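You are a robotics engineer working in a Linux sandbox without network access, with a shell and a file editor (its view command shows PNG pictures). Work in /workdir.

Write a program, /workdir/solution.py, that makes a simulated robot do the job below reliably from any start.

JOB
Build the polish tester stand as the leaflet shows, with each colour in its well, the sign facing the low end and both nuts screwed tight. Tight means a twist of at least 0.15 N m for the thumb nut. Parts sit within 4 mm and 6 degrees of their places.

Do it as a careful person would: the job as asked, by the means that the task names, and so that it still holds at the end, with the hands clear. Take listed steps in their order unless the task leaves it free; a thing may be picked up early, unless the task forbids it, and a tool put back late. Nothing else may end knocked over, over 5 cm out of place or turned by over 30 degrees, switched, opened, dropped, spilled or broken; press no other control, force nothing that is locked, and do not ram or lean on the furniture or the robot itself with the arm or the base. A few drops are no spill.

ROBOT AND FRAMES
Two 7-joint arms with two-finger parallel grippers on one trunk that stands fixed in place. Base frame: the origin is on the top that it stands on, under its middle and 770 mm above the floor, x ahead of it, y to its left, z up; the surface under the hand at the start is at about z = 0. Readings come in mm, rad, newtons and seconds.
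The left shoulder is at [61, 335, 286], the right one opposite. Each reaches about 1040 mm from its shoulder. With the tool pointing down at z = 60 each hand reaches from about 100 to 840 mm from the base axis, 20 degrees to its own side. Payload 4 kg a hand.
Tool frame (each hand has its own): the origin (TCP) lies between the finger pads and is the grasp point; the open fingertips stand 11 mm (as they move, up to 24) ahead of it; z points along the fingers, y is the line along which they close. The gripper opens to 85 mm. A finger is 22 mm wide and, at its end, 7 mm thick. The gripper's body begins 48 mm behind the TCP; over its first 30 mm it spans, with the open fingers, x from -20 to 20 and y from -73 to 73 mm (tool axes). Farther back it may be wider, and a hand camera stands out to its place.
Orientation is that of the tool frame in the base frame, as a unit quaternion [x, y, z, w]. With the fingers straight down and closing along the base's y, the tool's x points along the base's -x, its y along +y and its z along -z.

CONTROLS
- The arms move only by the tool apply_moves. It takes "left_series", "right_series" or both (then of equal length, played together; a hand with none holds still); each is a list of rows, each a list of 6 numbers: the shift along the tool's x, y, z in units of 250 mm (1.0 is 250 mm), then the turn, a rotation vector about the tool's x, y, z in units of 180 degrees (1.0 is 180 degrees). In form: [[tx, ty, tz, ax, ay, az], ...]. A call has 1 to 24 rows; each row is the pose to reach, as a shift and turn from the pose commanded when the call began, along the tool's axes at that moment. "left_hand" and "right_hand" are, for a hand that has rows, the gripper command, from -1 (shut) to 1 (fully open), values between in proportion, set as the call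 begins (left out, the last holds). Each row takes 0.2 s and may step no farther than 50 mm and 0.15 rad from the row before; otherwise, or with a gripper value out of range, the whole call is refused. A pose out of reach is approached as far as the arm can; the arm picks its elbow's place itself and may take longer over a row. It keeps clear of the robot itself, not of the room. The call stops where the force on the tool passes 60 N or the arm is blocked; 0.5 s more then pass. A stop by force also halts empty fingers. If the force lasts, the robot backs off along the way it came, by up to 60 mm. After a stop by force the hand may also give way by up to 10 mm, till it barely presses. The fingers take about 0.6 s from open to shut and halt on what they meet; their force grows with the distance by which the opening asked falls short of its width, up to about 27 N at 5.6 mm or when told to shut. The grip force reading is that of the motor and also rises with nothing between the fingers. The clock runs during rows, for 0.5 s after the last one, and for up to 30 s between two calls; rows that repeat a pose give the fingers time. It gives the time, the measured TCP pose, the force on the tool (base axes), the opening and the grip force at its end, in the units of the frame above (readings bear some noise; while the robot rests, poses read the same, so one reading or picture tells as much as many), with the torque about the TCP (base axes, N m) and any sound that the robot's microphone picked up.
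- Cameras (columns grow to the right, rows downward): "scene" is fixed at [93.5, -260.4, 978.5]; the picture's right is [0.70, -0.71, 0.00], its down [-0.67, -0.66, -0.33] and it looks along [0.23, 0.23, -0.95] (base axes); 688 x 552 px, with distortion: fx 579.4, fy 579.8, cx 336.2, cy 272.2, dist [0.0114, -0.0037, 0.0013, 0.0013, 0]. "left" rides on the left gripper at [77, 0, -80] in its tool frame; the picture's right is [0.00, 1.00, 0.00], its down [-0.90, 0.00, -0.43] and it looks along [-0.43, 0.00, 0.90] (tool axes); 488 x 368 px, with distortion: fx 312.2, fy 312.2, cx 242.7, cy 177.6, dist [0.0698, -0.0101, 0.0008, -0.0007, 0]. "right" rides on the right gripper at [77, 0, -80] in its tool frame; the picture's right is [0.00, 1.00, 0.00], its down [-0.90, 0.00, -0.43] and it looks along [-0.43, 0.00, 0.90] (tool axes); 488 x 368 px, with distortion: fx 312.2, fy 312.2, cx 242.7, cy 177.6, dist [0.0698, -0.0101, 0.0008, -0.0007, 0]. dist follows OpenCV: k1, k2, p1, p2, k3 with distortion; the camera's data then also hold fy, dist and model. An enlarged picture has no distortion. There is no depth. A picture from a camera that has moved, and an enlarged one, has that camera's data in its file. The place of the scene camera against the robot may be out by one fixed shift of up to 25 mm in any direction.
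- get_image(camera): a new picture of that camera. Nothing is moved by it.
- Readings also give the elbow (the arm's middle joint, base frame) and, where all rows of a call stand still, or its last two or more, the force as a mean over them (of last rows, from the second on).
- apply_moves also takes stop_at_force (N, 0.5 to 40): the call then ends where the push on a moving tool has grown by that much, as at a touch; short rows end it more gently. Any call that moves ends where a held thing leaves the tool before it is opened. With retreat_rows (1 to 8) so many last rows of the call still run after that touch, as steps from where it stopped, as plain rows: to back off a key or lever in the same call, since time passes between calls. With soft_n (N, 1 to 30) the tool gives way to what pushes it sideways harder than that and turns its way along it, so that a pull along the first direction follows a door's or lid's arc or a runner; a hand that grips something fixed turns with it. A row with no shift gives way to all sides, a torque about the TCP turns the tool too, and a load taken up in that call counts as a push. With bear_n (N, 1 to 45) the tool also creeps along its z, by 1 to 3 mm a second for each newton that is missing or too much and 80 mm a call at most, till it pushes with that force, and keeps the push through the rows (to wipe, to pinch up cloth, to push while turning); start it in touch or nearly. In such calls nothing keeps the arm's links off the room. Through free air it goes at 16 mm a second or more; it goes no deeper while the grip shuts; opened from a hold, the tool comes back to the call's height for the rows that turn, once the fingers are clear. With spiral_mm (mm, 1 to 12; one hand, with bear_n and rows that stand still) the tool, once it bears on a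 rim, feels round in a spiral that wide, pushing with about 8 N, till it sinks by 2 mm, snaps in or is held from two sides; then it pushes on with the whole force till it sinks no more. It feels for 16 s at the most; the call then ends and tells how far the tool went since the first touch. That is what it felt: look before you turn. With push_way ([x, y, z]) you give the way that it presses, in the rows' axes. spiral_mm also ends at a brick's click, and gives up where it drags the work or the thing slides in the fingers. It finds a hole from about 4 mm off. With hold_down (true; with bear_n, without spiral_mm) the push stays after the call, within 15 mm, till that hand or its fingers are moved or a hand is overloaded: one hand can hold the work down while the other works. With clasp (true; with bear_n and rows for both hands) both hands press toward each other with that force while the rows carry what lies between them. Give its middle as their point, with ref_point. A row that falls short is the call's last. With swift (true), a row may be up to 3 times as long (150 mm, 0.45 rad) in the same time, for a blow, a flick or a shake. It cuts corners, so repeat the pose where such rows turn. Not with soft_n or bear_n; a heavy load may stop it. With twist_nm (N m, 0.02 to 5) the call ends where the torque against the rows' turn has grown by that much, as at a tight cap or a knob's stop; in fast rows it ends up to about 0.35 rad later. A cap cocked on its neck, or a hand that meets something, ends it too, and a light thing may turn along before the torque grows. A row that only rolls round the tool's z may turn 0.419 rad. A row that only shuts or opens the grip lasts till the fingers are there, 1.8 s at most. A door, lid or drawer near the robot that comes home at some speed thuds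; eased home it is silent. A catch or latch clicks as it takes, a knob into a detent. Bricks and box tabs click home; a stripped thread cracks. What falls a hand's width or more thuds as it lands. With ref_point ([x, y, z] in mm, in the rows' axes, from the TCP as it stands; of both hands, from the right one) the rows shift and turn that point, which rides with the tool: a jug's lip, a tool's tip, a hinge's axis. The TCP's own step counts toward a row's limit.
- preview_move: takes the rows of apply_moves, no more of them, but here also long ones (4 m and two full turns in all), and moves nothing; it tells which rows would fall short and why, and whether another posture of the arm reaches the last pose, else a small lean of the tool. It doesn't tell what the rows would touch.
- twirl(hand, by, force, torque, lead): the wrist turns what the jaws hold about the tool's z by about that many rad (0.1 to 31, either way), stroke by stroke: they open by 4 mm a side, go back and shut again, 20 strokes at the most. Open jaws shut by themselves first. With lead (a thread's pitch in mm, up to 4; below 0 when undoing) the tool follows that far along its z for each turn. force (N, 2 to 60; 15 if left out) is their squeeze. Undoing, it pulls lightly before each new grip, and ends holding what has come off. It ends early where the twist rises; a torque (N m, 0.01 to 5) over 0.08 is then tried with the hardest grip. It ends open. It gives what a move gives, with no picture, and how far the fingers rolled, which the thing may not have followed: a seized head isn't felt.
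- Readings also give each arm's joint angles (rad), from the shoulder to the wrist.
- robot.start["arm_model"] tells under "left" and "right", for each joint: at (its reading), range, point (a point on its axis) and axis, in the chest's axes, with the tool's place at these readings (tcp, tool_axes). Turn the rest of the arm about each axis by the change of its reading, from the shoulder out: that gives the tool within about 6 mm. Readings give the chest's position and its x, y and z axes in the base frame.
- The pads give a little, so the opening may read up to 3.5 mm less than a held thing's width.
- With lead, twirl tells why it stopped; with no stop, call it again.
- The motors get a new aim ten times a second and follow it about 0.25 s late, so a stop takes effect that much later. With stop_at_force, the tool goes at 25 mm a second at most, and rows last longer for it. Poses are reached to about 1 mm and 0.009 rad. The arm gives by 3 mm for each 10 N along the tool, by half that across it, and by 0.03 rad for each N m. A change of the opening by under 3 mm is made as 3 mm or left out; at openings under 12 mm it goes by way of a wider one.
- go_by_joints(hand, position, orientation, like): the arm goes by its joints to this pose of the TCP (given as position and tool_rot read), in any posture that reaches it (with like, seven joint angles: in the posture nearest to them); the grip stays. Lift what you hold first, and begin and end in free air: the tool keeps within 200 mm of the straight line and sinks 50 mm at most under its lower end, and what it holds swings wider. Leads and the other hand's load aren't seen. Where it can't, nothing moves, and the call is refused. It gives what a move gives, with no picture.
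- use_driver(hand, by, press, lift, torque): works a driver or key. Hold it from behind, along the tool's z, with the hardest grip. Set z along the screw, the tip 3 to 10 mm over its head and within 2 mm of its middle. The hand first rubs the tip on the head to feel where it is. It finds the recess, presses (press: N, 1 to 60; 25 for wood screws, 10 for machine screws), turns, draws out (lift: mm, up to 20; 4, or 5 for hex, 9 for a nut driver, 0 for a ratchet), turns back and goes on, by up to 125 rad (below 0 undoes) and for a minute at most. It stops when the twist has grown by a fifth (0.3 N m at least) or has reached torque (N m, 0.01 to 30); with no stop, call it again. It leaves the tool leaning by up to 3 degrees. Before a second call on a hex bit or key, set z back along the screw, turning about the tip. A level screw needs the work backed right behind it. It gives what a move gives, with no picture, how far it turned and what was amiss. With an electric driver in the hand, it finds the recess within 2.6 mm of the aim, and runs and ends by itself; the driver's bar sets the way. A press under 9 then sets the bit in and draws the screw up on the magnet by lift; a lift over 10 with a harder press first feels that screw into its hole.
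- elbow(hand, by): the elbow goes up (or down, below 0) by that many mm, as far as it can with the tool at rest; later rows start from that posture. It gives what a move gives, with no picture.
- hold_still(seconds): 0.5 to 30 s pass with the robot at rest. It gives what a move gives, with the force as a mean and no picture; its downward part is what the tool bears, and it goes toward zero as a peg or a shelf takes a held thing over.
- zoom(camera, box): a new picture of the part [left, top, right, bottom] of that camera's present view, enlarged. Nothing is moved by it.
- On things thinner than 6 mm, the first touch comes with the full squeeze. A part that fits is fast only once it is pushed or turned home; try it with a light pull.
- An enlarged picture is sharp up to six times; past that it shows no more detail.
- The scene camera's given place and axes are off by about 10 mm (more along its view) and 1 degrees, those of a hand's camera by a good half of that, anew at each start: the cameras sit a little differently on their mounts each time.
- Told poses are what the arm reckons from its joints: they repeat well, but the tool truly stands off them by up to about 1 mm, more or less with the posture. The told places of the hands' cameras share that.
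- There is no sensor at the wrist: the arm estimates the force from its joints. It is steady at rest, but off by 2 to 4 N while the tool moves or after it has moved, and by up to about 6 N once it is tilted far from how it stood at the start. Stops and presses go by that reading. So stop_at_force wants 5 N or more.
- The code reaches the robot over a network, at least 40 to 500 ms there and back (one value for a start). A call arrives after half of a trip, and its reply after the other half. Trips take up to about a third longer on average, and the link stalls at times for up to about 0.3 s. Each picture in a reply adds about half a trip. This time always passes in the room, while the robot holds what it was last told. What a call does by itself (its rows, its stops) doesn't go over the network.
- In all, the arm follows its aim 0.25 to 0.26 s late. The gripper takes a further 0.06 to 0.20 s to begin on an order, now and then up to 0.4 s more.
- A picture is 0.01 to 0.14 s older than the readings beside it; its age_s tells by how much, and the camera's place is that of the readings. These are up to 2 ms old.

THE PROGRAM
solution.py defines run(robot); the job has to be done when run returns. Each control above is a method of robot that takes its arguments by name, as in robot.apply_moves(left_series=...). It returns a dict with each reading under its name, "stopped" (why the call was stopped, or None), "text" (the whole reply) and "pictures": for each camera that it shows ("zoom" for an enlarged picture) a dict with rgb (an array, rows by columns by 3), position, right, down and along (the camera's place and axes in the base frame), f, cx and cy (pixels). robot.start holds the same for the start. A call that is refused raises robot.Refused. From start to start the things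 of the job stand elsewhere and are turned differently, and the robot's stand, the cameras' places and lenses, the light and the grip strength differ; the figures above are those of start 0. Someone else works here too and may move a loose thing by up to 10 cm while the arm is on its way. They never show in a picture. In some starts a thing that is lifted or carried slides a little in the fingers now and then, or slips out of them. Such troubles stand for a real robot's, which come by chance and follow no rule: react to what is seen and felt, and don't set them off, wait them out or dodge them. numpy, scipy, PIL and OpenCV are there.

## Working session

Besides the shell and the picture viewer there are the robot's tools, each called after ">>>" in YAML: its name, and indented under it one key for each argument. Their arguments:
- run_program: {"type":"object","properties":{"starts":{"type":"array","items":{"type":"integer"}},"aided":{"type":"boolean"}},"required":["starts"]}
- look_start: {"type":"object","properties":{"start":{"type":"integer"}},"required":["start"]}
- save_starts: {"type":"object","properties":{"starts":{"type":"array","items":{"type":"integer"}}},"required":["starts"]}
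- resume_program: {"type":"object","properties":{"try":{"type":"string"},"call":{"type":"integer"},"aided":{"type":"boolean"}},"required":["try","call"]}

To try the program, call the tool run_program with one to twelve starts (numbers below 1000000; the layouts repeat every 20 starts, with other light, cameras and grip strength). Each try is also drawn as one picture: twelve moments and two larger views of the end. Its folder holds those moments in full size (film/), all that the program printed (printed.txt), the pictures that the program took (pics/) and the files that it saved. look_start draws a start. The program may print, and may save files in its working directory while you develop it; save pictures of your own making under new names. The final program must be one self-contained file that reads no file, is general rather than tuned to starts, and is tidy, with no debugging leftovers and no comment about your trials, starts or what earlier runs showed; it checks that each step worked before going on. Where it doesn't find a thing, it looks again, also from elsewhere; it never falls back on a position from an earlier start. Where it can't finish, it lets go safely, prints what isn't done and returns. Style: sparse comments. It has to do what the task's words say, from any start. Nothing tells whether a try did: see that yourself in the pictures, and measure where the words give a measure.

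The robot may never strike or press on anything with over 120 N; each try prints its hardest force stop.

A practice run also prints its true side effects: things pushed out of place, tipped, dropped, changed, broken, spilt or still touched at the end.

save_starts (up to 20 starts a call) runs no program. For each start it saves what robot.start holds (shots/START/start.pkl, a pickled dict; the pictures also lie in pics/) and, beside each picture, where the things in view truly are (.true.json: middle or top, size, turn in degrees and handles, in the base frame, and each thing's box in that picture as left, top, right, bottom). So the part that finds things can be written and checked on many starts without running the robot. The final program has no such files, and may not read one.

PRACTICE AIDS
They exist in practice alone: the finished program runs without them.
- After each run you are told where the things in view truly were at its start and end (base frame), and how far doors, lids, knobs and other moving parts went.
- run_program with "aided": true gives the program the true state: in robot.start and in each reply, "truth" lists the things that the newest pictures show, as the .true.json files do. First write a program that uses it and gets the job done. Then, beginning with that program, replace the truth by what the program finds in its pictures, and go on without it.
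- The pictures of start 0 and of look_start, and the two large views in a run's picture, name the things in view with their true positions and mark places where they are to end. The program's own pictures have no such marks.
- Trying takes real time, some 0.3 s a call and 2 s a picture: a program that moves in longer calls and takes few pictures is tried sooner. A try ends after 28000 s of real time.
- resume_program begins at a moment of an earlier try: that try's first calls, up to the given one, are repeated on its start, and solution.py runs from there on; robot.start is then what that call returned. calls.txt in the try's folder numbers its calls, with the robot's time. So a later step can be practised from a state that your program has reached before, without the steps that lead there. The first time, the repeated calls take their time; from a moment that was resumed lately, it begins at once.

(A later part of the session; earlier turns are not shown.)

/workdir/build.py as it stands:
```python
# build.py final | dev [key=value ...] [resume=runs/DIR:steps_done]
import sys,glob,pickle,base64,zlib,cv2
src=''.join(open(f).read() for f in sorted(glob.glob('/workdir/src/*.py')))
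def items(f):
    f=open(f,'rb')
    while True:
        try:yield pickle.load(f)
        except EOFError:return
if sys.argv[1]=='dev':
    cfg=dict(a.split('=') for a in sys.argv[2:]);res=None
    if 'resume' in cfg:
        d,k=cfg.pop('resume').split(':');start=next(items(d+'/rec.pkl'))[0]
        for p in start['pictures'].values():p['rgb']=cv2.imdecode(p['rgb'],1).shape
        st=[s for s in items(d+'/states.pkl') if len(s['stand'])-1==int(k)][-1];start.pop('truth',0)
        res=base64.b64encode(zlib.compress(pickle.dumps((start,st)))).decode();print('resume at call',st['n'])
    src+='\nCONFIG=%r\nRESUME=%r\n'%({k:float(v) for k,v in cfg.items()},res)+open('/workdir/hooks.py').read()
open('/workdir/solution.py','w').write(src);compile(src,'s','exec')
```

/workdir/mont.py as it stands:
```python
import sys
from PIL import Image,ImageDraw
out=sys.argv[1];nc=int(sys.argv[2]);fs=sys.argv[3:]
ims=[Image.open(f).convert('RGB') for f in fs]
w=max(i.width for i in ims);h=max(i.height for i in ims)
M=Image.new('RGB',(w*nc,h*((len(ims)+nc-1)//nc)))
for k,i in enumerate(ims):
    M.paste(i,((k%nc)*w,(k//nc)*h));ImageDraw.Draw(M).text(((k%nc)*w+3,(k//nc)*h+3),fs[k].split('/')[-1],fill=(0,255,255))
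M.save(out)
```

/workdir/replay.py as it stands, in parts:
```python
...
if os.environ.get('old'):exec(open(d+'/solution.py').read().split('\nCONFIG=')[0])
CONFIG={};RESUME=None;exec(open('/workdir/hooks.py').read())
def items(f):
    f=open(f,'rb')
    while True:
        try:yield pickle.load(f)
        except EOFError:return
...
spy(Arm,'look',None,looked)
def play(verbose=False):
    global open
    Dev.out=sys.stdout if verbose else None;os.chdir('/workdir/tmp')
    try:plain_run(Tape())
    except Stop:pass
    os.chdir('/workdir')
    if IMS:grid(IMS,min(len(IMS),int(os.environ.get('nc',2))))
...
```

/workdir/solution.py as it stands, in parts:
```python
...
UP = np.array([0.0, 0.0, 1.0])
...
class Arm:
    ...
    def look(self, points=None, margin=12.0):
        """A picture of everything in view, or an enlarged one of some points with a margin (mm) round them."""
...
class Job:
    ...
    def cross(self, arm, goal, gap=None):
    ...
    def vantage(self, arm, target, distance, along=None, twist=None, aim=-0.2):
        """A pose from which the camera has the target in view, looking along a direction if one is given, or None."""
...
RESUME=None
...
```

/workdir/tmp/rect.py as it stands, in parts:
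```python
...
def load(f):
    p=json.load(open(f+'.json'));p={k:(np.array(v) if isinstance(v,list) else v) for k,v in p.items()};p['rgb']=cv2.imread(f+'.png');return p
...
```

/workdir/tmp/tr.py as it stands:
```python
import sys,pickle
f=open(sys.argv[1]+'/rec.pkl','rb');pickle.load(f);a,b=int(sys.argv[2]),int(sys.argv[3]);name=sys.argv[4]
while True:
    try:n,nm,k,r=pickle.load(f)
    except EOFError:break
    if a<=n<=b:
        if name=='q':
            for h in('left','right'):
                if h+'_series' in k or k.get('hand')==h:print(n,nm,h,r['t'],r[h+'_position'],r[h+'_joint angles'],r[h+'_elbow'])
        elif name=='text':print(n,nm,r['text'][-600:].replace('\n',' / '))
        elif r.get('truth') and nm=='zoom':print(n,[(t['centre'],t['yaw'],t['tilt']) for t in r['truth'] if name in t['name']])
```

```bash
cd /workdir; cat runs/012_start45/log.txt | cut -c1-300 | head; python3 tmp/tr.py runs/012_start45 0 10 q; awk '/checkpoint 12/{f=1} f' runs/012_start42/log.txt | grep "stroke\|twirl\|gauge\|checkp\|feel\|wiggle\|SETB" | cut -c1-230 | head -64
```

```text
[2 5s] go_by_joints 
[9 23s] Traceback (most recent call last):
  File "solution.py", line 1828, in run
    try: plain_run(rec)
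         ~~~~~~~~~^^^^^
  File "solution.py", line 1712, in run
    job.park(arm)
    ~~~~~~~~^^^^^
  File "solution.py", line 1330, in park
    self.cross(arm, self.vantage(arm, target, np.linalg.norm(ray), ray, twist=0, aim=0.35), 85)
1 apply_moves right 1.2 [496.5, -219.6, 293.1] [-0.398, 0.567, -1.089, 1.445, 0.501, 1.428, 2.449] [261.0, -424.3, 643.8]
2 go_by_joints right 5.1 [496.0, -219.8, 293.0] [0.218, 0.354, -0.04, 1.47, 0.017, 1.319, 2.882] [203.0, -304.0, 681.0]
3 apply_moves right 9.7 [275.0, -300.6, 434.0] [-0.36, -0.581, -0.185, 1.895, -0.185, 1.382, 0.178] [-159.2, -254.0, 637.2]
5 apply_moves left 14.7 [277.2, 238.8, 435.1] [-0.44, -0.579, -0.298, 1.871, -0.342, 1.421, 0.398] [-152.1, 236.1, 637.0]
7 apply_moves right 18.4 [352.8, -495.9, 366.0] [-0.787, 0.07, 0.3, 1.787, -0.616, 1.501, 0.11] [78.1, -356.1, 705.0]
8 apply_moves left 21.2 [315.1, 502.5, 388.3] [-0.932, -0.068, 0.3, 1.874, -0.637, 1.489, 0.283] [38.9, 312.0, 706.0]
9 apply_moves right 22.8 [351.3, -496.0, 368.9] [-0.789, 0.065, 0.302, 1.784, -0.614, 1.51, 0.11] [76.1, -355.1, 706.0]
[512 798s] checkpoint 12
[518 811s] feel False to go 0.3 F [-1.  -0.4 -0.7]  q3 -0.32
[528 828s] feel True to go 9.2 F [0.1 0.3 2. ] (0.3 0.5 6.1 | -0.0 0.3 -0.0) q3 0.04
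[534 836s] stroke None torque 0.09 -> 0.04 rolled 1.93 [-0.6 -1.6 -0.2] gap 25.2
[537 843s] stroke None torque 0.05 -> 0.02 rolled 1.92 [ 0.3  0.5 -0.4] gap 25.6
[540 849s] stroke None torque 0.17 -> 0.12 rolled 1.92 [ 0.7 -1.   0.2] gap 25.6
[543 856s] stroke None torque 0.14 -> -0.05 rolled 1.92 [ 1.7  0.3 -0.7] gap 25.9
[545 856s] gauge 3.35 (0.0 0.1 3.3 | 0.0 0.0 -0.0)
[548 863s] stroke stopped in row 2 (left hand): the torque grew by the amount asked; the commanded pose is now the measured one torque -0.03 -> 0.02 rolled 0.37 [1.  0.4 0.2] gap 25.6
[550 871s] twirl fingers rolled: 0.803 / strokes: 1
[553 878s] stroke stopped in row 5 (left hand): the torque grew by the amount asked; the commanded pose is now the measured one torque -0.09 -> 0.21 rolled 1.85 [ 1.1  0.6 -0.8] gap 25.9
[555 886s] twirl fingers rolled: 0.803 / strokes: 1
[558 892s] stroke None torque -0.04 -> -0.01 rolled 1.92 [1.3 0.2 1.1] gap 24.8
[561 900s] stroke None torque 0.10 -> 0.00 rolled 1.92 [ 1.  -0.3 -0.3] gap 25.6
[564 906s] stroke stopped in row 4 (left hand): the torque grew by the amount asked; the commanded pose is now the measured one torque 0.05 -> 0.13 rolled 1.05 [ 0.9 -1.4 -0.4] gap 25.6
[566 915s] twirl fingers rolled: 0.803 / strokes: 1
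[568 915s] gauge 5.38 (0.3 -0.3 5.4 | 0.0 0.0 -0.0)
[571 922s] stroke None torque 0.15 -> 0.05 rolled 1.92 [1.1 1.3 0.5] gap 25.2
[574 929s] stroke None torque 0.17 -> 0.17 rolled 1.92 [ 0.8  0.6 -1. ] gap 25.9
[577 935s] stroke stopped in row 3 (left hand): the torque grew by the amount asked; the commanded pose is now the measured one torque 0.04 -> 0.11 rolled 1.03 [ 0.  -0.2  0.3] gap 25.6
[579 943s] twirl fingers rolled: 0.803 / strokes: 1
[582 949s] stroke None torque 0.12 -> 0.12 rolled 1.92 [1.6 1.3 0.3] gap 25.6
[585 956s] stroke None torque 0.07 -> 0.06 rolled 1.92 [ 0.7  1.2 -0.1] gap 25.6
[587 956s] gauge 0.40 (0.1 -0.0 0.4 | -0.0 -0.0 -0.0)
[590 964s] stroke None torque 0.08 -> 0.10 rolled 1.92 [-0.3 -0.9 -0.5] gap 25.2
[593 970s] stroke None torque 0.20 -> 0.05 rolled 1.92 [ 0.4  0.7 -0.4] gap 25.9
[596 976s] stroke stopped in row 3 (left hand): the torque grew by the amount asked; the commanded pose is now the measured one torque -0.02 -> 0.19 rolled 0.73 [0.2 0.4 0.3] gap 25.6
[598 984s] twirl fingers rolled: 0.803 / strokes: 1
[601 990s] stroke None torque 0.12 -> -0.07 rolled 1.93 [ 0.1 -1.8  0.4] gap 25.6
[604 996s] stroke None torque 0.08 -> 0.14 rolled 1.93 [2.  1.1 0.6] gap 25.9
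[606 996s] gauge -1.00 (0.4 -0.4 -1.0 | 0.0 0.0 0.0)
[609 1004s] stroke None torque 0.16 -> 0.08 rolled 1.92 [ 0.  -1.3  0.7] gap 25.9
[612 1010s] stroke stopped in row 2 (left hand): the torque grew by the amount asked; the commanded pose is now the measured one torque 0.08 -> -0.22 rolled 0.41 [ 0.2 -0.2 -0.6] gap 25.2
[614 1024s] twirl fingers rolled: 0.017 / strokes: 2 / stopped: the twist at the wrist rose to the torque asked for
[616 1024s] gauge -1.41 (-0.5 -0.1 -1.4 | 0.1 -0.1 0.0)
[618 1026s] checkpoint 13
[626 1045s] feel False to go 0.6 F [ 0.1 -1.  -0.3]  q3 -0.53
[638 1068s] feel True to go 8.3 F [-0.2  0.2  1.3] (-0.4 -0.1 5.3 | -0.1 0.1 0.0) q3 -0.23
[644 1076s] stroke None torque 0.23 -> 0.11 rolled 1.93 [ 1.2  1.4 -1. ] gap 25.9
[647 1082s] stroke None torque 0.15 -> 0.03 rolled 1.93 [ 1.9  1.7 -0.8] gap 25.6
[650 1090s] stroke None torque -0.01 -> -0.03 rolled 1.92 [ 1.9  2.3 -0.7] gap 25.9
[653 1097s] stroke None torque 0.12 -> 0.05 rolled 1.92 [ 1.3  1.8 -0.4] gap 25.6
[655 1097s] gauge 3.37 (0.3 -0.2 3.4 | -0.0 0.0 -0.0)
[658 1106s] stroke None torque 0.09 -> 0.06 rolled 1.92 [ 1.6  0.4 -0.7] gap 25.6
[661 1112s] stroke stopped in row 3 (left hand): the torque grew by the amount asked; the commanded pose is now the measured one torque 0.00 -> 0.12 rolled 0.80 [ 0.8 -0.5 -0.4] gap 25.2
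[663 1120s] twirl fingers rolled: 0.803 / strokes: 1
[666 1126s] stroke None torque 0.13 -> 0.02 rolled 1.92 [ 0.3 -0.1  0.1] gap 25.2
[669 1132s] stroke stopped in row 3 (left hand): the torque grew by the amount asked; the commanded pose is now the measured one torque -0.07 -> 0.09 rolled 0.69 [ 0.5 -0.6 -0.3] gap 25.6
[671 1140s] twirl fingers rolled: 0.803 / strokes: 1
[674 1146s] stroke None torque 0.15 -> 0.20 rolled 1.92 [ 1.8 -1.2 -1.3] gap 25.6
[676 1146s] gauge 2.30 (0.5 -0.6 2.3 | 0.0 0.0 -0.0)
[679 1155s] stroke None torque 0.01 -> -0.01 rolled 1.92 [ 1.1 -1.5 -0.5] gap 25.9
[682 1161s] stroke None torque 0.25 -> 0.05 rolled 1.92 [ 0.  -1.9 -0.3] gap 25.6
[685 1168s] stroke None torque 0.09 -> 0.17 rolled 1.92 [ 2.  -2.3 -0.5] gap 25.9
[688 1176s] stroke None torque 0.04 -> 0.05 rolled 1.91 [ 1.1 -1.5 -1.2] gap 25.2
[691 1182s] stroke None torque 0.07 -> 0.04 rolled 1.92 [ 0.4 -1.2 -1. ] gap 25.6
[693 1182s] gauge 1.01 (0.7 -0.7 1.0 | 0.0 0.0 0.0)
[696 1190s] stroke None torque 0.28 -> 0.14 rolled 1.92 [ 0.9 -2.7  0.2] gap 25.6
[699 1196s] stroke None torque 0.10 -> 0.26 rolled 1.92 [ 2.3 -1.8 -0.8] gap 24.8
[702 1203s] stroke stopped in row 3 (left hand): the torque grew by the amount asked; the commanded pose is now the measured one torque -0.10 -> 0.14 rolled 0.90 [ 0.1 -1.  -1.9] gap 25.9
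[704 1211s] twirl fingers rolled: 0.803 / strokes: 1
[707 1216s] stroke stopped in row 3 (left hand): the torque grew by the amount asked; the commanded pose is now the measured one torque 0.11 -> 0.23 rolled 0.81 [ 1.6 -1.5  0. ] gap 25.6
[709 1224s] twirl fingers rolled: 0.803 / strokes: 1
[712 1230s] stroke None torque 0.23 -> 0.09 rolled 1.92 [-0.2 -0.7  0. ] gap 25.2
```

```bash
cd /workdir; awk '/===== brace/{f=1} /===== tray/{f=0} f' runs/012_start41/log.txt | grep -v "line_up\|load\|grip" | cut -c1-150 | sed -n '1,34p;$p'; awk '/===== brace/{f=1} /===== tray/{f=0} f' runs/012_start41/log.txt | grep -v "line_up\|load\|grip" | tail -32 | cut -c1-150
```

```text
[140 198s] ===== brace
[140 198s] plan right w8 (-2.8 0.0 32.4 | 0.0 165.0 0.0) tilts [15. 15.] True 1.46
[142 203s] plan right w8 (-2.8 0.0 32.4 | 0.0 165.0 0.0) tilts [16. 15.] True 1.47
[144 206s] study 0.95 (-1.2 0.0 3.2 | 0.2 1.4 -0.1) [369.1 160.9  27.7] 1.00
[146 209s] feel False to go 0.6 F [ 0.5 -0.3  1. ]  q3 -0.31
[150 215s] stand 0.69 (-0.2 -0.2 0.2 | -0.1 0.0 -0.0) s[-0.3  0. ] s[-0.1 -0. ]
[152 217s] stand 0.70 (-0.1 0.1 -0.3 | -0.1 -0.1 -0.0) s[-0.1 -0.1] s[-0.7 -0.1]
[153 217s]    part vs seat (-1.3 0.3 63.4 | -0.4 -1.1 -0.3)
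[155 219s] stand 0.69 (-0.6 -0.4 0.0 | -0.0 -0.2 0.0) s[-0.1  0. ] s[-0.3 -0. ]
[156 219s]    part vs seat (-0.8 -1.1 45.9 | -0.2 -0.8 0.2)
[158 226s] feel True to go 5.9 F [ 1.5 -1.3 -0.2] (-0.2 -0.1 2.9 | -0.0 -0.4 -0.4) q3 -0.35
[161 235s] wiggle False 3 [-0.9 -1.3 -0.3] [ 0.4 -1.9  5.2]
[162 235s] stand 0.78 (-0.7 -0.1 0.1 | 0.1 0.1 -0.1) s[0. 0.] s[-0.   0.1]
[163 235s]    part vs seat (-0.1 0.4 2.7 | 0.3 -1.2 -0.0)
[163 235s] DRILL brace [-0.2  0.1] True short 4.6 t 16 slip (0.7 0.1 0.1 | 0.1 -1.3 0.0) base (-0.7 -0.1 0.1 | 0.1 0.1 -0.1)
[165 237s] stand 0.70 (1.0 0.4 0.0 | -0.1 -0.1 0.1) s[-0.2 -0.2] s[-0.6 -0.3]
[166 237s]    part vs seat (-1.0 -0.3 44.8 | -0.6 -0.1 0.4)
[168 243s] feel True to go 14.0 F [-0.4 -1.8  1. ] (-1.2 0.5 11.0 | 0.3 -0.2 -0.1) q3 -0.34
[171 252s] wiggle True 3 [-0.2 -0.5 -2.9] [ 0.2  0.  -2. ]
[172 254s] feel True to go 6.2 F [-0.2  1.3  2. ] (-0.2 0.8 3.1 | 0.2 -0.0 -0.0) q3 -0.32
[175 263s] wiggle False 3 [ 0.7 -0.3 -0.1] [-0.3 -0.5  4.7]
[176 263s] stand 0.76 (-0.4 -0.3 -0.2 | 0.1 0.1 -0.2) s[0. 0.] s[0.  0.1]
[177 263s]    part vs seat (-1.4 0.4 2.9 | 0.0 -1.4 0.0)
[177 263s] DRILL brace [-1.2 -0.1] False short 5.1 t 26 slip (0.1 0.1 -0.3 | 0.2 -1.5 -0.1) base (-0.4 -0.3 -0.2 | 0.1 0.1 -0.2)
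[179 265s] stand 0.71 (0.5 0.3 0.1 | -0.1 -0.1 0.1) s[-0.1  0.1] s[-0.6 -0.2]
[180 265s]    part vs seat (-2.0 -0.2 45.4 | -0.5 -0.5 0.0)
[182 269s] feel True to go 37.1 F [ 1.2 -1.1 -3. ] (0.3 0.9 34.1 | -0.1 -0.0 0.5) q3 -0.29
[183 272s] wiggle True 1 [-0.7 -0.1 -2.6] [-1.9  0.3 -0.1]
[184 276s] feel True to go 7.6 F [1.2 0.3 1.2] (-0.0 1.0 4.5 | -0.2 0.7 0.4) q3 -0.26
[187 285s] wiggle False 3 [ 0.2 -0.  -0.9] [-1.3  1.9  0.9]
[188 285s] stand 0.75 (-0.6 -0.4 -0.1 | 0.1 -0.0 -0.1) s[-0. -0.] s[0.  0.1]
[189 285s]    part vs seat (-0.9 0.4 3.1 | 0.2 -1.3 0.0)
[189 285s] DRILL brace [0.5 1.3] False short 5.1 t 20 slip (0.2 0.0 -0.6 | 0.0 -2.0 -0.2) base (-0.6 -0.4 -0.1 | 0.1 -0.0 -0.1)
[191 287s] stand 0.70 (0.7 0.5 0.2 | -0.0 0.1 0.1) s[ 0.1 -0.1] s[-0.5 -0.3]
[251 390s] checkpoint 3
[211 323s] wiggle True 1 [-0.3 -0.3 -3.2] [ 1.4  0.  -1.4]
[212 327s] feel True to go 12.1 F [-1.   0.4  1.9] (0.6 -0.5 9.1 | -0.2 -0.4 -0.1) q3 -0.17
[215 336s] wiggle True 3 [-0.  -0.2 -1.8] [ 2.3  1.3 -2.3]
[216 338s] feel True to go 3.4 F [-0.8 -0.1  1.9] (0.4 -0.2 0.4 | 0.1 -0.4 0.0) q3 -0.16
[217 338s] stand 0.72 (-1.0 -0.0 -0.3 | 0.0 0.0 -0.0) s[ 0. -0.] s[0.  0.5]
[218 338s]    part vs seat (-1.1 -0.6 2.5 | 0.3 -0.7 -0.1)
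[218 338s] DRILL brace [-0.  -1.1] True short 3.5 t 21 slip (0.4 0.1 1.4 | 0.1 -0.3 -0.1) base (-1.0 -0.0 -0.3 | 0.0 0.0 -0.0)
[220 340s] stand 0.65 (1.2 -0.1 0.2 | 0.2 0.2 -0.1) s[-0.1  0.2] s[-0.2  0.4]
[221 340s]    part vs seat (-15.8 -1.2 45.8 | 0.2 7.1 0.2)
[223 344s] feel True to go 32.1 F [ 0.7  0.2 -2.3] (0.9 0.3 29.1 | 0.2 0.1 0.0) q3 -0.19
[224 347s] wiggle True 1 [ 0.2  0.1 -3. ] [-1.   1.1 -0.1]
[225 349s] feel True to go 18.1 F [ 2.1 -0.6 -0.2] (-0.5 -0.5 15.3 | -0.0 0.8 -0.1) q3 -0.17
[226 352s] wiggle True 1 [-0.5 -0.8 -1.7] [-0.9  0.3  1. ]
[227 354s] feel True to go 11.4 F [ 0.7 -0.2  0.2] (0.6 0.2 8.4 | -0.1 0.2 0.2) q3 -0.17
[230 363s] wiggle False 3 [ 0.1 -0.6 -0.6] [-1.  -0.7  7.9]
[231 363s] stand 0.76 (0.1 -0.1 -0.2 | 0.0 0.0 0.1) s[-0.1  0. ] s[-0. -0.]
[232 363s]    part vs seat (-0.6 -0.1 9.3 | 0.1 -0.1 0.2)
[232 363s] DRILL brace [0.2 0.1] False short 9.5 t 24 slip (-0.5 0.0 1.4 | 0.2 -0.0 0.2) base (0.1 -0.1 -0.2 | 0.0 0.0 0.1)
[234 365s] stand 0.70 (-0.2 0.4 0.3 | -0.1 -0.1 0.0) s[-0.2  0.1] s[0. 0.]
[235 365s]    part vs seat (-6.5 -1.2 43.2 | -0.0 6.1 -0.2)
[237 372s] feel False to go 1.7 F [-1.9  0.3  5.8] (0.3 -0.2 -1.5 | -0.0 -0.8 0.0) q3 -0.21
[238 372s] stand 0.78 (-0.0 -0.4 -0.3 | -0.0 0.1 0.0) s[-0.1 -0. ] s[0.2 0.2]
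[239 372s]    part vs seat (-5.5 -1.1 -0.4 | -0.1 11.5 -0.5)
[241 375s] stand 0.70 (0.2 0.1 0.2 | 0.0 -0.0 -0.0) s[-0.1  0.2] s[0.1 0.2]
[242 375s]    part vs seat (1.2 -0.8 43.2 | -0.4 -0.7 0.4)
[244 381s] feel True to go 13.2 F [0. 0. 0.] (0.5 0.2 10.1 | 0.2 -0.2 -0.2) q3 -0.23
[245 384s] wiggle True 1 [ 0.6 -0.  -3.1] [-0.5  0.7 -1.4]
[246 386s] feel False to go 1.4 F [-0.1 -1.8  3.8] (1.4 -0.3 -3.0 | -0.3 0.0 0.1) q3 -0.22
[247 386s] stand 0.74 (-0.1 0.0 -0.2 | -0.0 0.0 0.2) s[-0.   0.1] s[0.1 0.1]
[248 386s]    part vs seat (0.3 -0.8 -3.9 | -0.3 -0.6 -0.2)
[251 390s] stand 0.73 (0.6 0.2 0.5 | -0.1 -0.2 0.1) s[-0.5 -0.3] s[-0.3  0.2]
[251 390s] checkpoint 3
```

```bash
cd /workdir; time old=1 k=1.25 nc=2 python3 replay.py runs/012_start41 162 163 220 221 247 248
```

```text
diverged at 52 apply_moves zoom
real	0m12.286s
user	0m16.416s
sys	0m0.537s
```

View /workdir/tmp/a.png

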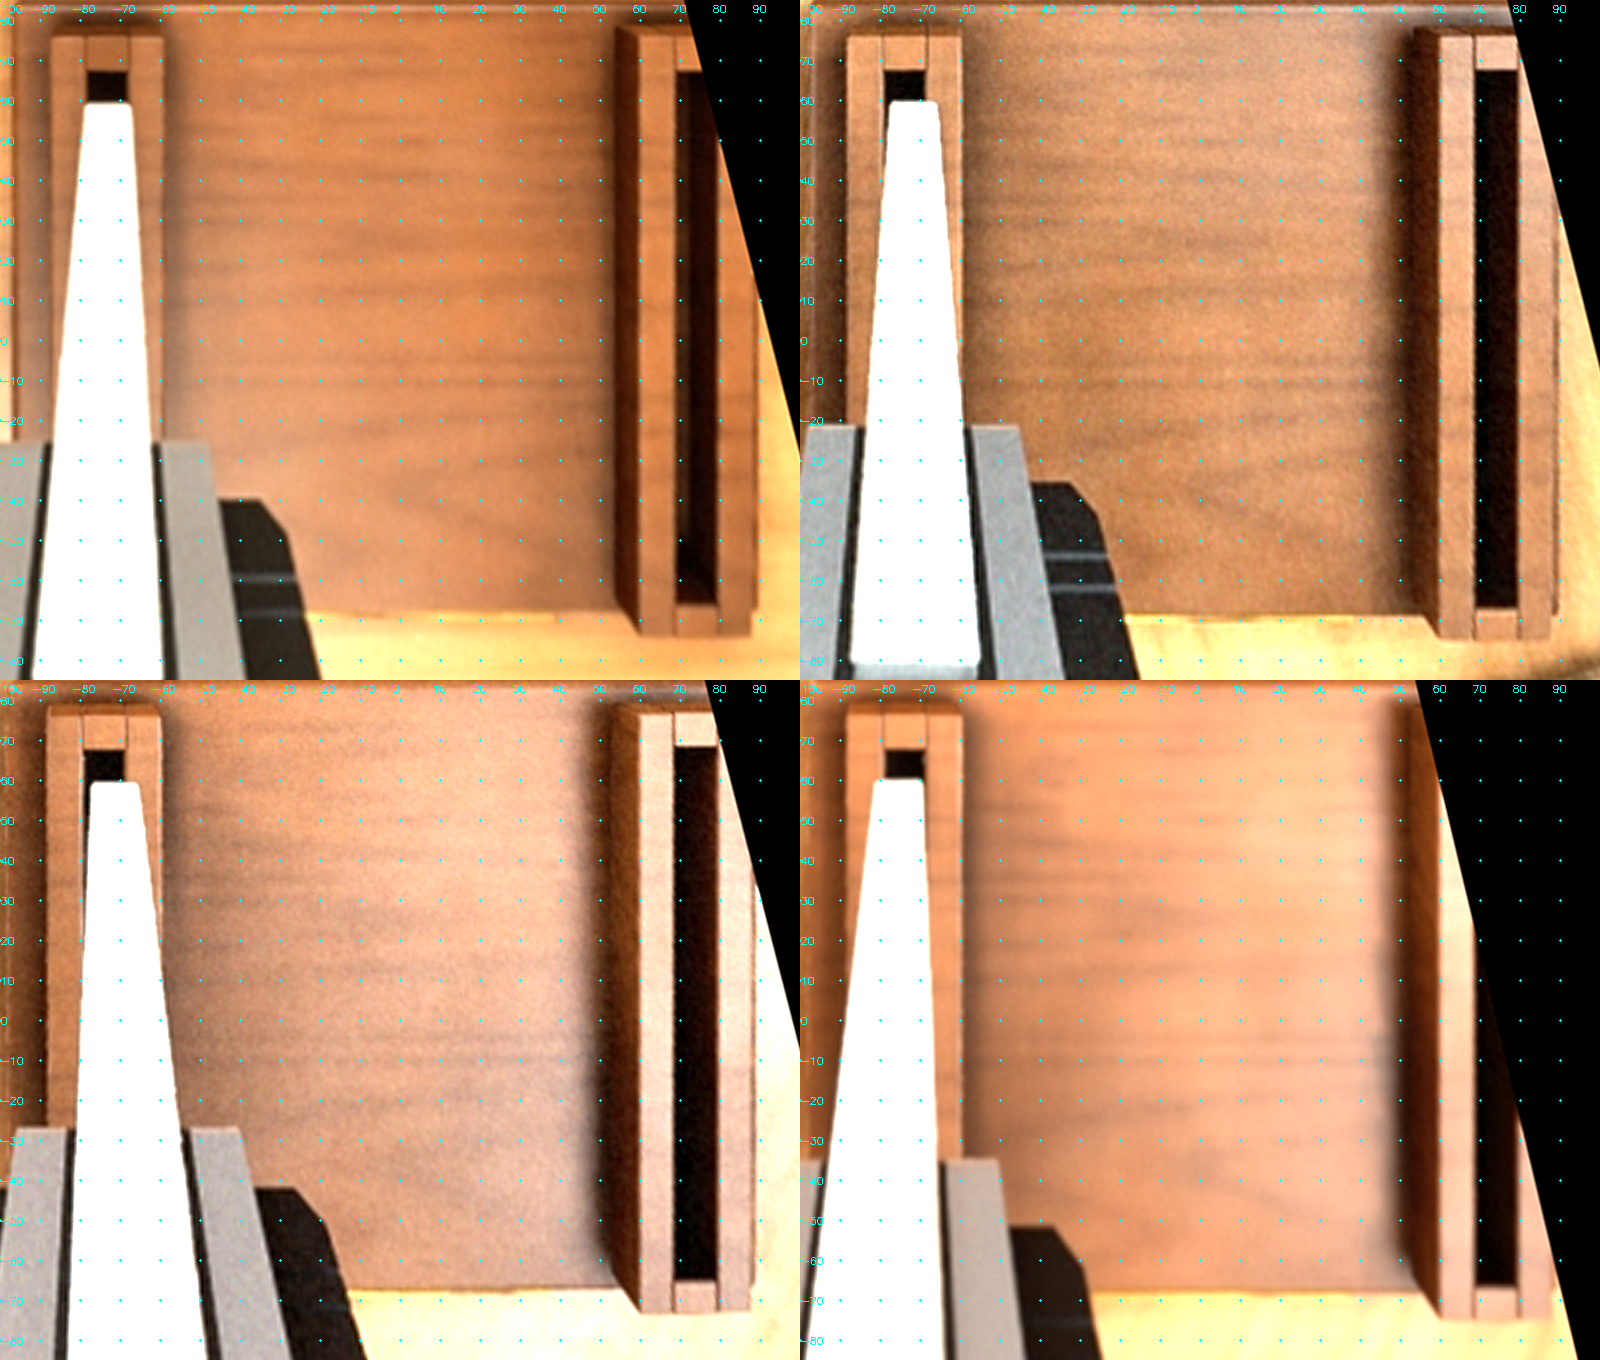

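```bash
cd /workdir; python3 - <<'E'
s=open('replay.py').read()
s=s.replace("CONFIG={};RESUME=None;exec(open('/workdir/hooks.py').read())","_src=open(d+'/solution.py').read();CONFIG={k:v for k,v in eval(_src.split('\\nCONFIG=')[1].split('\\n')[0]).items() if k=='drill'};RESUME=None\nexec('# ====='+_src.split('# =================',1)[1] if os.environ.get('old') else open('/workdir/hooks.py').read())")
s=s.replace("def play(verbose=False):\n    global open\n","def play(verbose=False):\n    if os.path.exists('/workdir/tmp/a.png'):os.remove('/workdir/tmp/a.png')\n")
open('replay.py','w').write(s)
E
time old=1 k=1.1 nc=2 python3 replay.py runs/012_start41 162 163 220 221 247 248
```

```text
real	0m27.624s
user	0m45.432s
sys	0m0.568s
```

View /workdir/tmp/a.png

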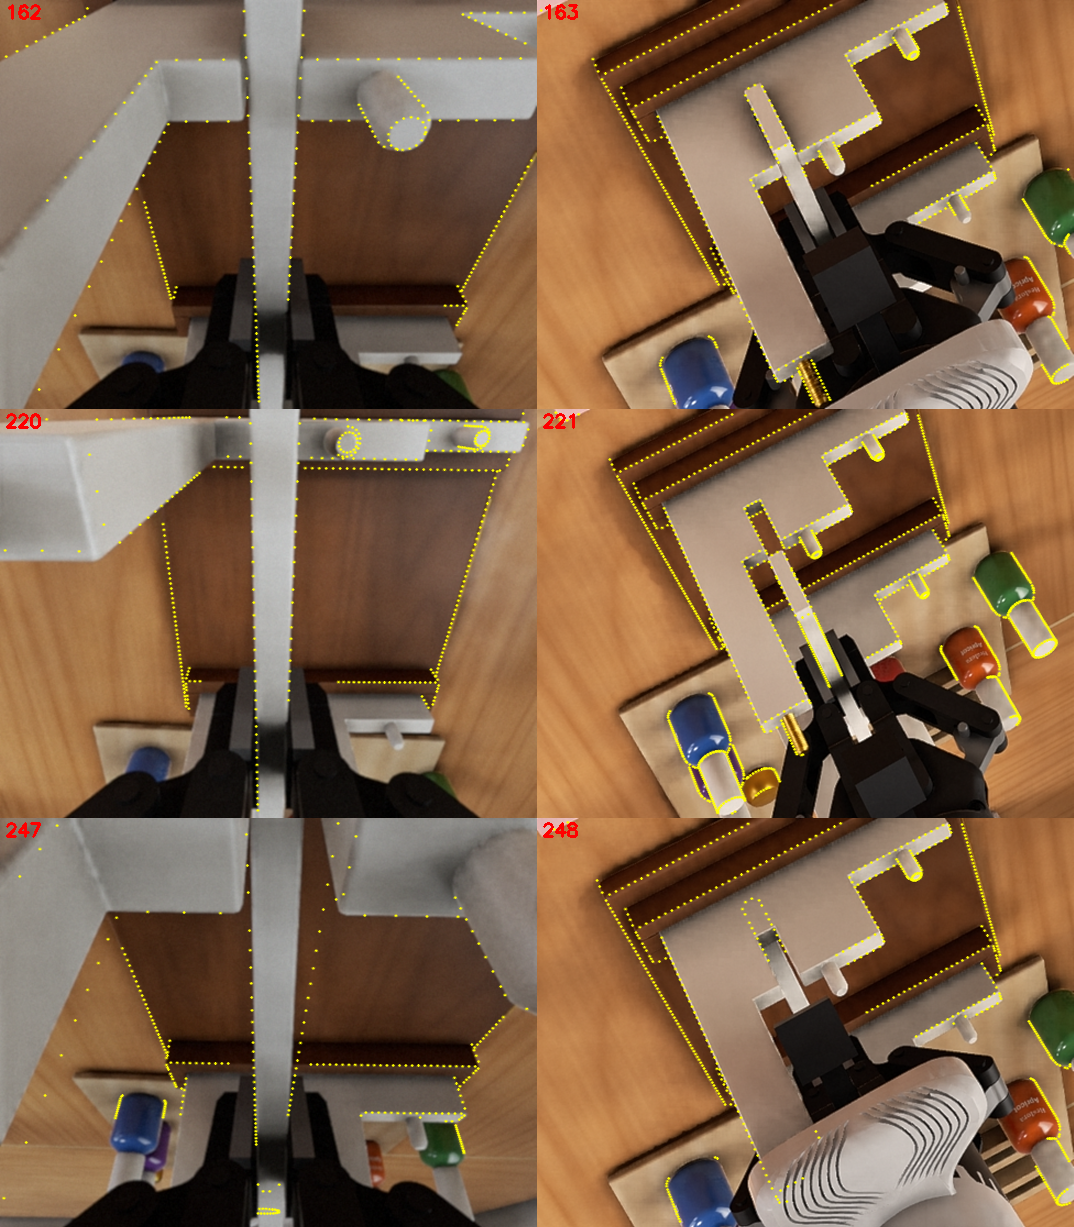

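```bash
cd /workdir; ls runs/012_start45/film runs/012_start45/pics; python3 tmp/tr.py runs/012_start45 7 9 text | cut -c1-700; python3 - <<'E'
from PIL import Image
im=Image.open('/workdir/runs/012_start45/film.png');print(im.size)
im.crop((0,im.size[1]*0.5,im.size[0],im.size[1])).resize((1200,int(1200*im.size[1]*0.5/im.size[0]))).save('/workdir/tmp/b.png')
E
```

```text
runs/012_start45/film:
00_0s.png
01_0s.png
02_5s.png
03_5s.png
04_5s.png
05_10s.png
06_10s.png
07_18s.png
08_18s.png
09_18s.png
10_23s.png
11_23s.png

runs/012_start45/pics:
000_left.json
000_left.png
000_right.json
000_right.png
000_scene.json
000_scene.png
005_zoom.json
005_zoom.png
008_zoom.json
008_zoom.png
7 apply_moves p_force: 0.0 / left_joint angles: [-0.438, -0.581, -0.297, 1.873, -0.342, 1.419, 0.398] / left_elbow: [-152.8, 236.0, 637.1] / right_position: [352.8, -495.9, 366.0] / right_tool_rot: [0.814, -0.494, 0.079, -0.295] / right_ft_force: [14.2, 40.7, 1.2] / right_torque: [-4.2, 1.39, 0.05] / right_finger_gap: 85.2 / right_grasp_force: 0.0 / right_joint angles: [-0.787, 0.07, 0.3, 1.787, -0.616, 1.501, 0.11] / right_elbow: [78.1, -356.1, 705.0] / right joints allow a turn about the tool's z of: [3.316, -2.793] / chest position: [-0.0, 0.2, 285.8] / chest axes: [[1.0, 0.0, -0.0002], [0.0, 1.0, -0.0005], [0.0002, 0.0005, 1.0]]
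8 apply_moves force: 0.0 / left_joint angles: [-0.932, -0.068, 0.3, 1.874, -0.637, 1.489, 0.283] / left_elbow: [38.9, 312.0, 706.0] / right_position: [352.3, -496.3, 366.5] / right_tool_rot: [0.813, -0.496, 0.079, -0.296] / right_ft_force: [9.1, 34.9, 3.1] / right_torque: [-3.63, 0.93, -0.4] / right_finger_gap: 85.2 / right_grasp_force: 0.1 / right_joint angles: [-0.789, 0.07, 0.3, 1.787, -0.616, 1.503, 0.108] / right_elbow: [78.1, -356.1, 705.0] / left joints allow a turn about the tool's z of: [2.793, -3.316] / chest position: [-0.0, 0.2, 285.8] / chest axes: [[1.0, 0.0001, -0.0002], [-0.0001, 1.0, -0.0005], [0.0002, 0.0005, 1.0]]
9 apply_moves .08, -0.296] / right_ft_force: [1.0, 1.2, 1.6] / right_torque: [-0.37, -0.01, -0.04] / right_finger_gap: 85.2 / right_grasp_force: 0.1 / right_joint angles: [-0.789, 0.065, 0.302, 1.784, -0.614, 1.51, 0.11] / right_elbow: [76.1, -355.1, 706.0] / right joints allow a turn about the tool's z of: [3.142, -2.967] / chest position: [-0.0, 0.0, 285.8] / chest axes: [[1.0, -0.0001, 0.0], [0.0001, 1.0, 0.0], [0.0, 0.0, 1.0]] / stops so far: 1, the hardest at 60 N / stopped in row 3 (right hand): the force on the tool passed its limit at 60 N (the readings are from after the stop); the commanded pose is now the measured one
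(1280, 1000)
```

View /workdir/tmp/b.png

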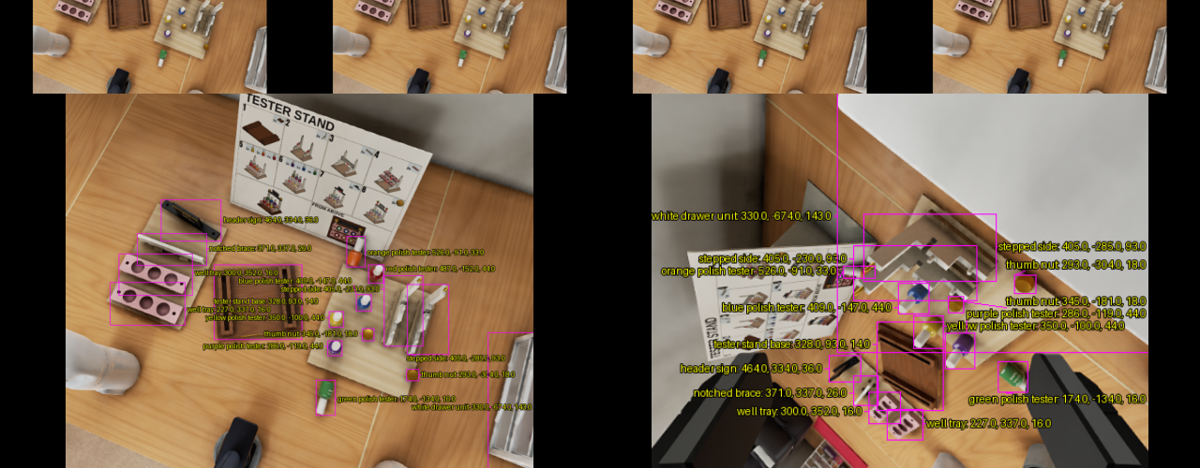

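```bash
cd /workdir; python3 mont.py tmp/b.png 2 runs/012_start45/pics/000_scene.png runs/012_start45/film/09_18s.png runs/012_start45/pics/005_zoom.png runs/012_start45/pics/000_right.png; python3 - <<'E'
import pickle,json,glob
f=open('/workdir/runs/012_start45/rec.pkl','rb');st=pickle.load(f)[0]
print([ (t['name'],t['centre'],t.get('size')) for t in st['truth'] if 'draw' in t['name'] or 'unit' in t['name']])
seen={}
for s in range(20):
  for p in glob.glob('/workdir/shots/%d/pics/*.true.json'%s):
    t=json.load(open(p));t=t if isinstance(t,list) else t['things']
    for x in t:
        if not any(w in x['name'] for w in('tester','side','tray','brace','sign','nut','board','leaflet')):seen.setdefault(x['name'],set()).add((s,tuple(x['centre']),tuple(x.get('size',()))))
for k,v in seen.items():print(k,sorted(v)[:3],len(v))
E
```

```text
[]
hair roller [(1, (350.0, -704.0, 133.0), (40.0, 40.0, 60.0))] 1
```

View /workdir/tmp/b.png

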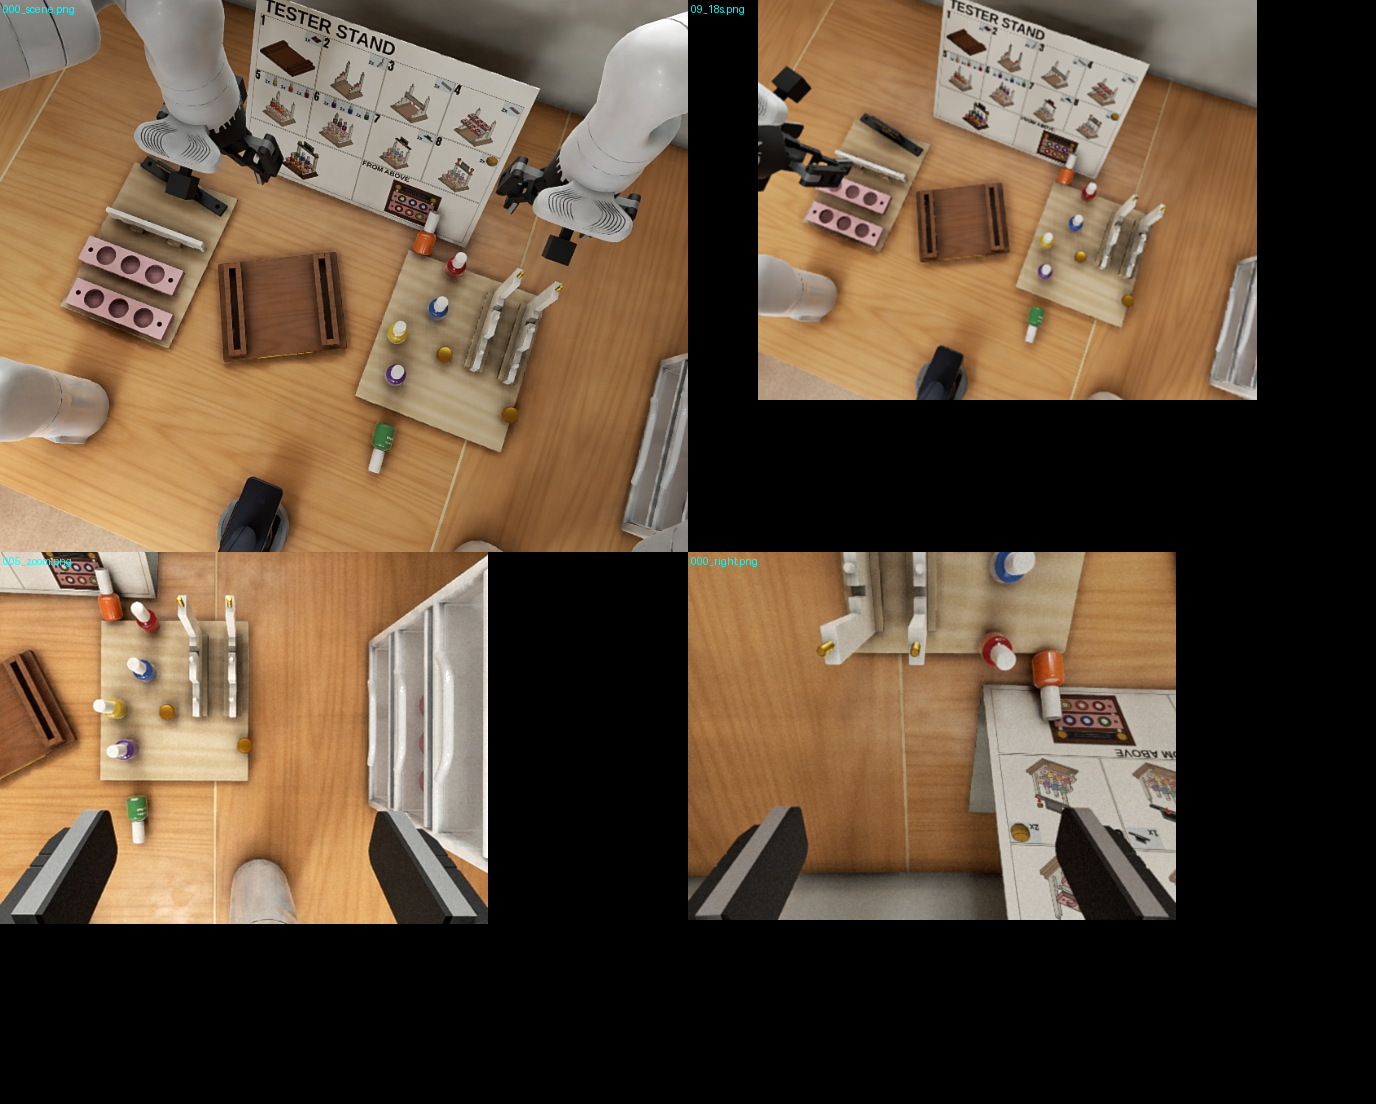

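```bash
cd /workdir; python3 build.py final; cat >> solution.py <<'E'

def run(robot):
    job=Job(robot);ims=[]
    for arm in job.arms:arm.working=False
    for arm in job.arms:
        t=np.array([330,-750*arm.side,250.]);ray=t-(380,150*arm.side,450)
        T=job.vantage(arm,t,np.linalg.norm(ray),ray,aim=-0.15)
        job.cross(arm,T);ims.append(arm.look().rgb)
        job.cross(arm,job.vantage(arm,np.array([330,330*arm.side,0.]),540,-UP,0,0))
    cv2.imwrite('ends.png',np.hstack(ims)[...,::-1])
E
```

```text
(no output)
```

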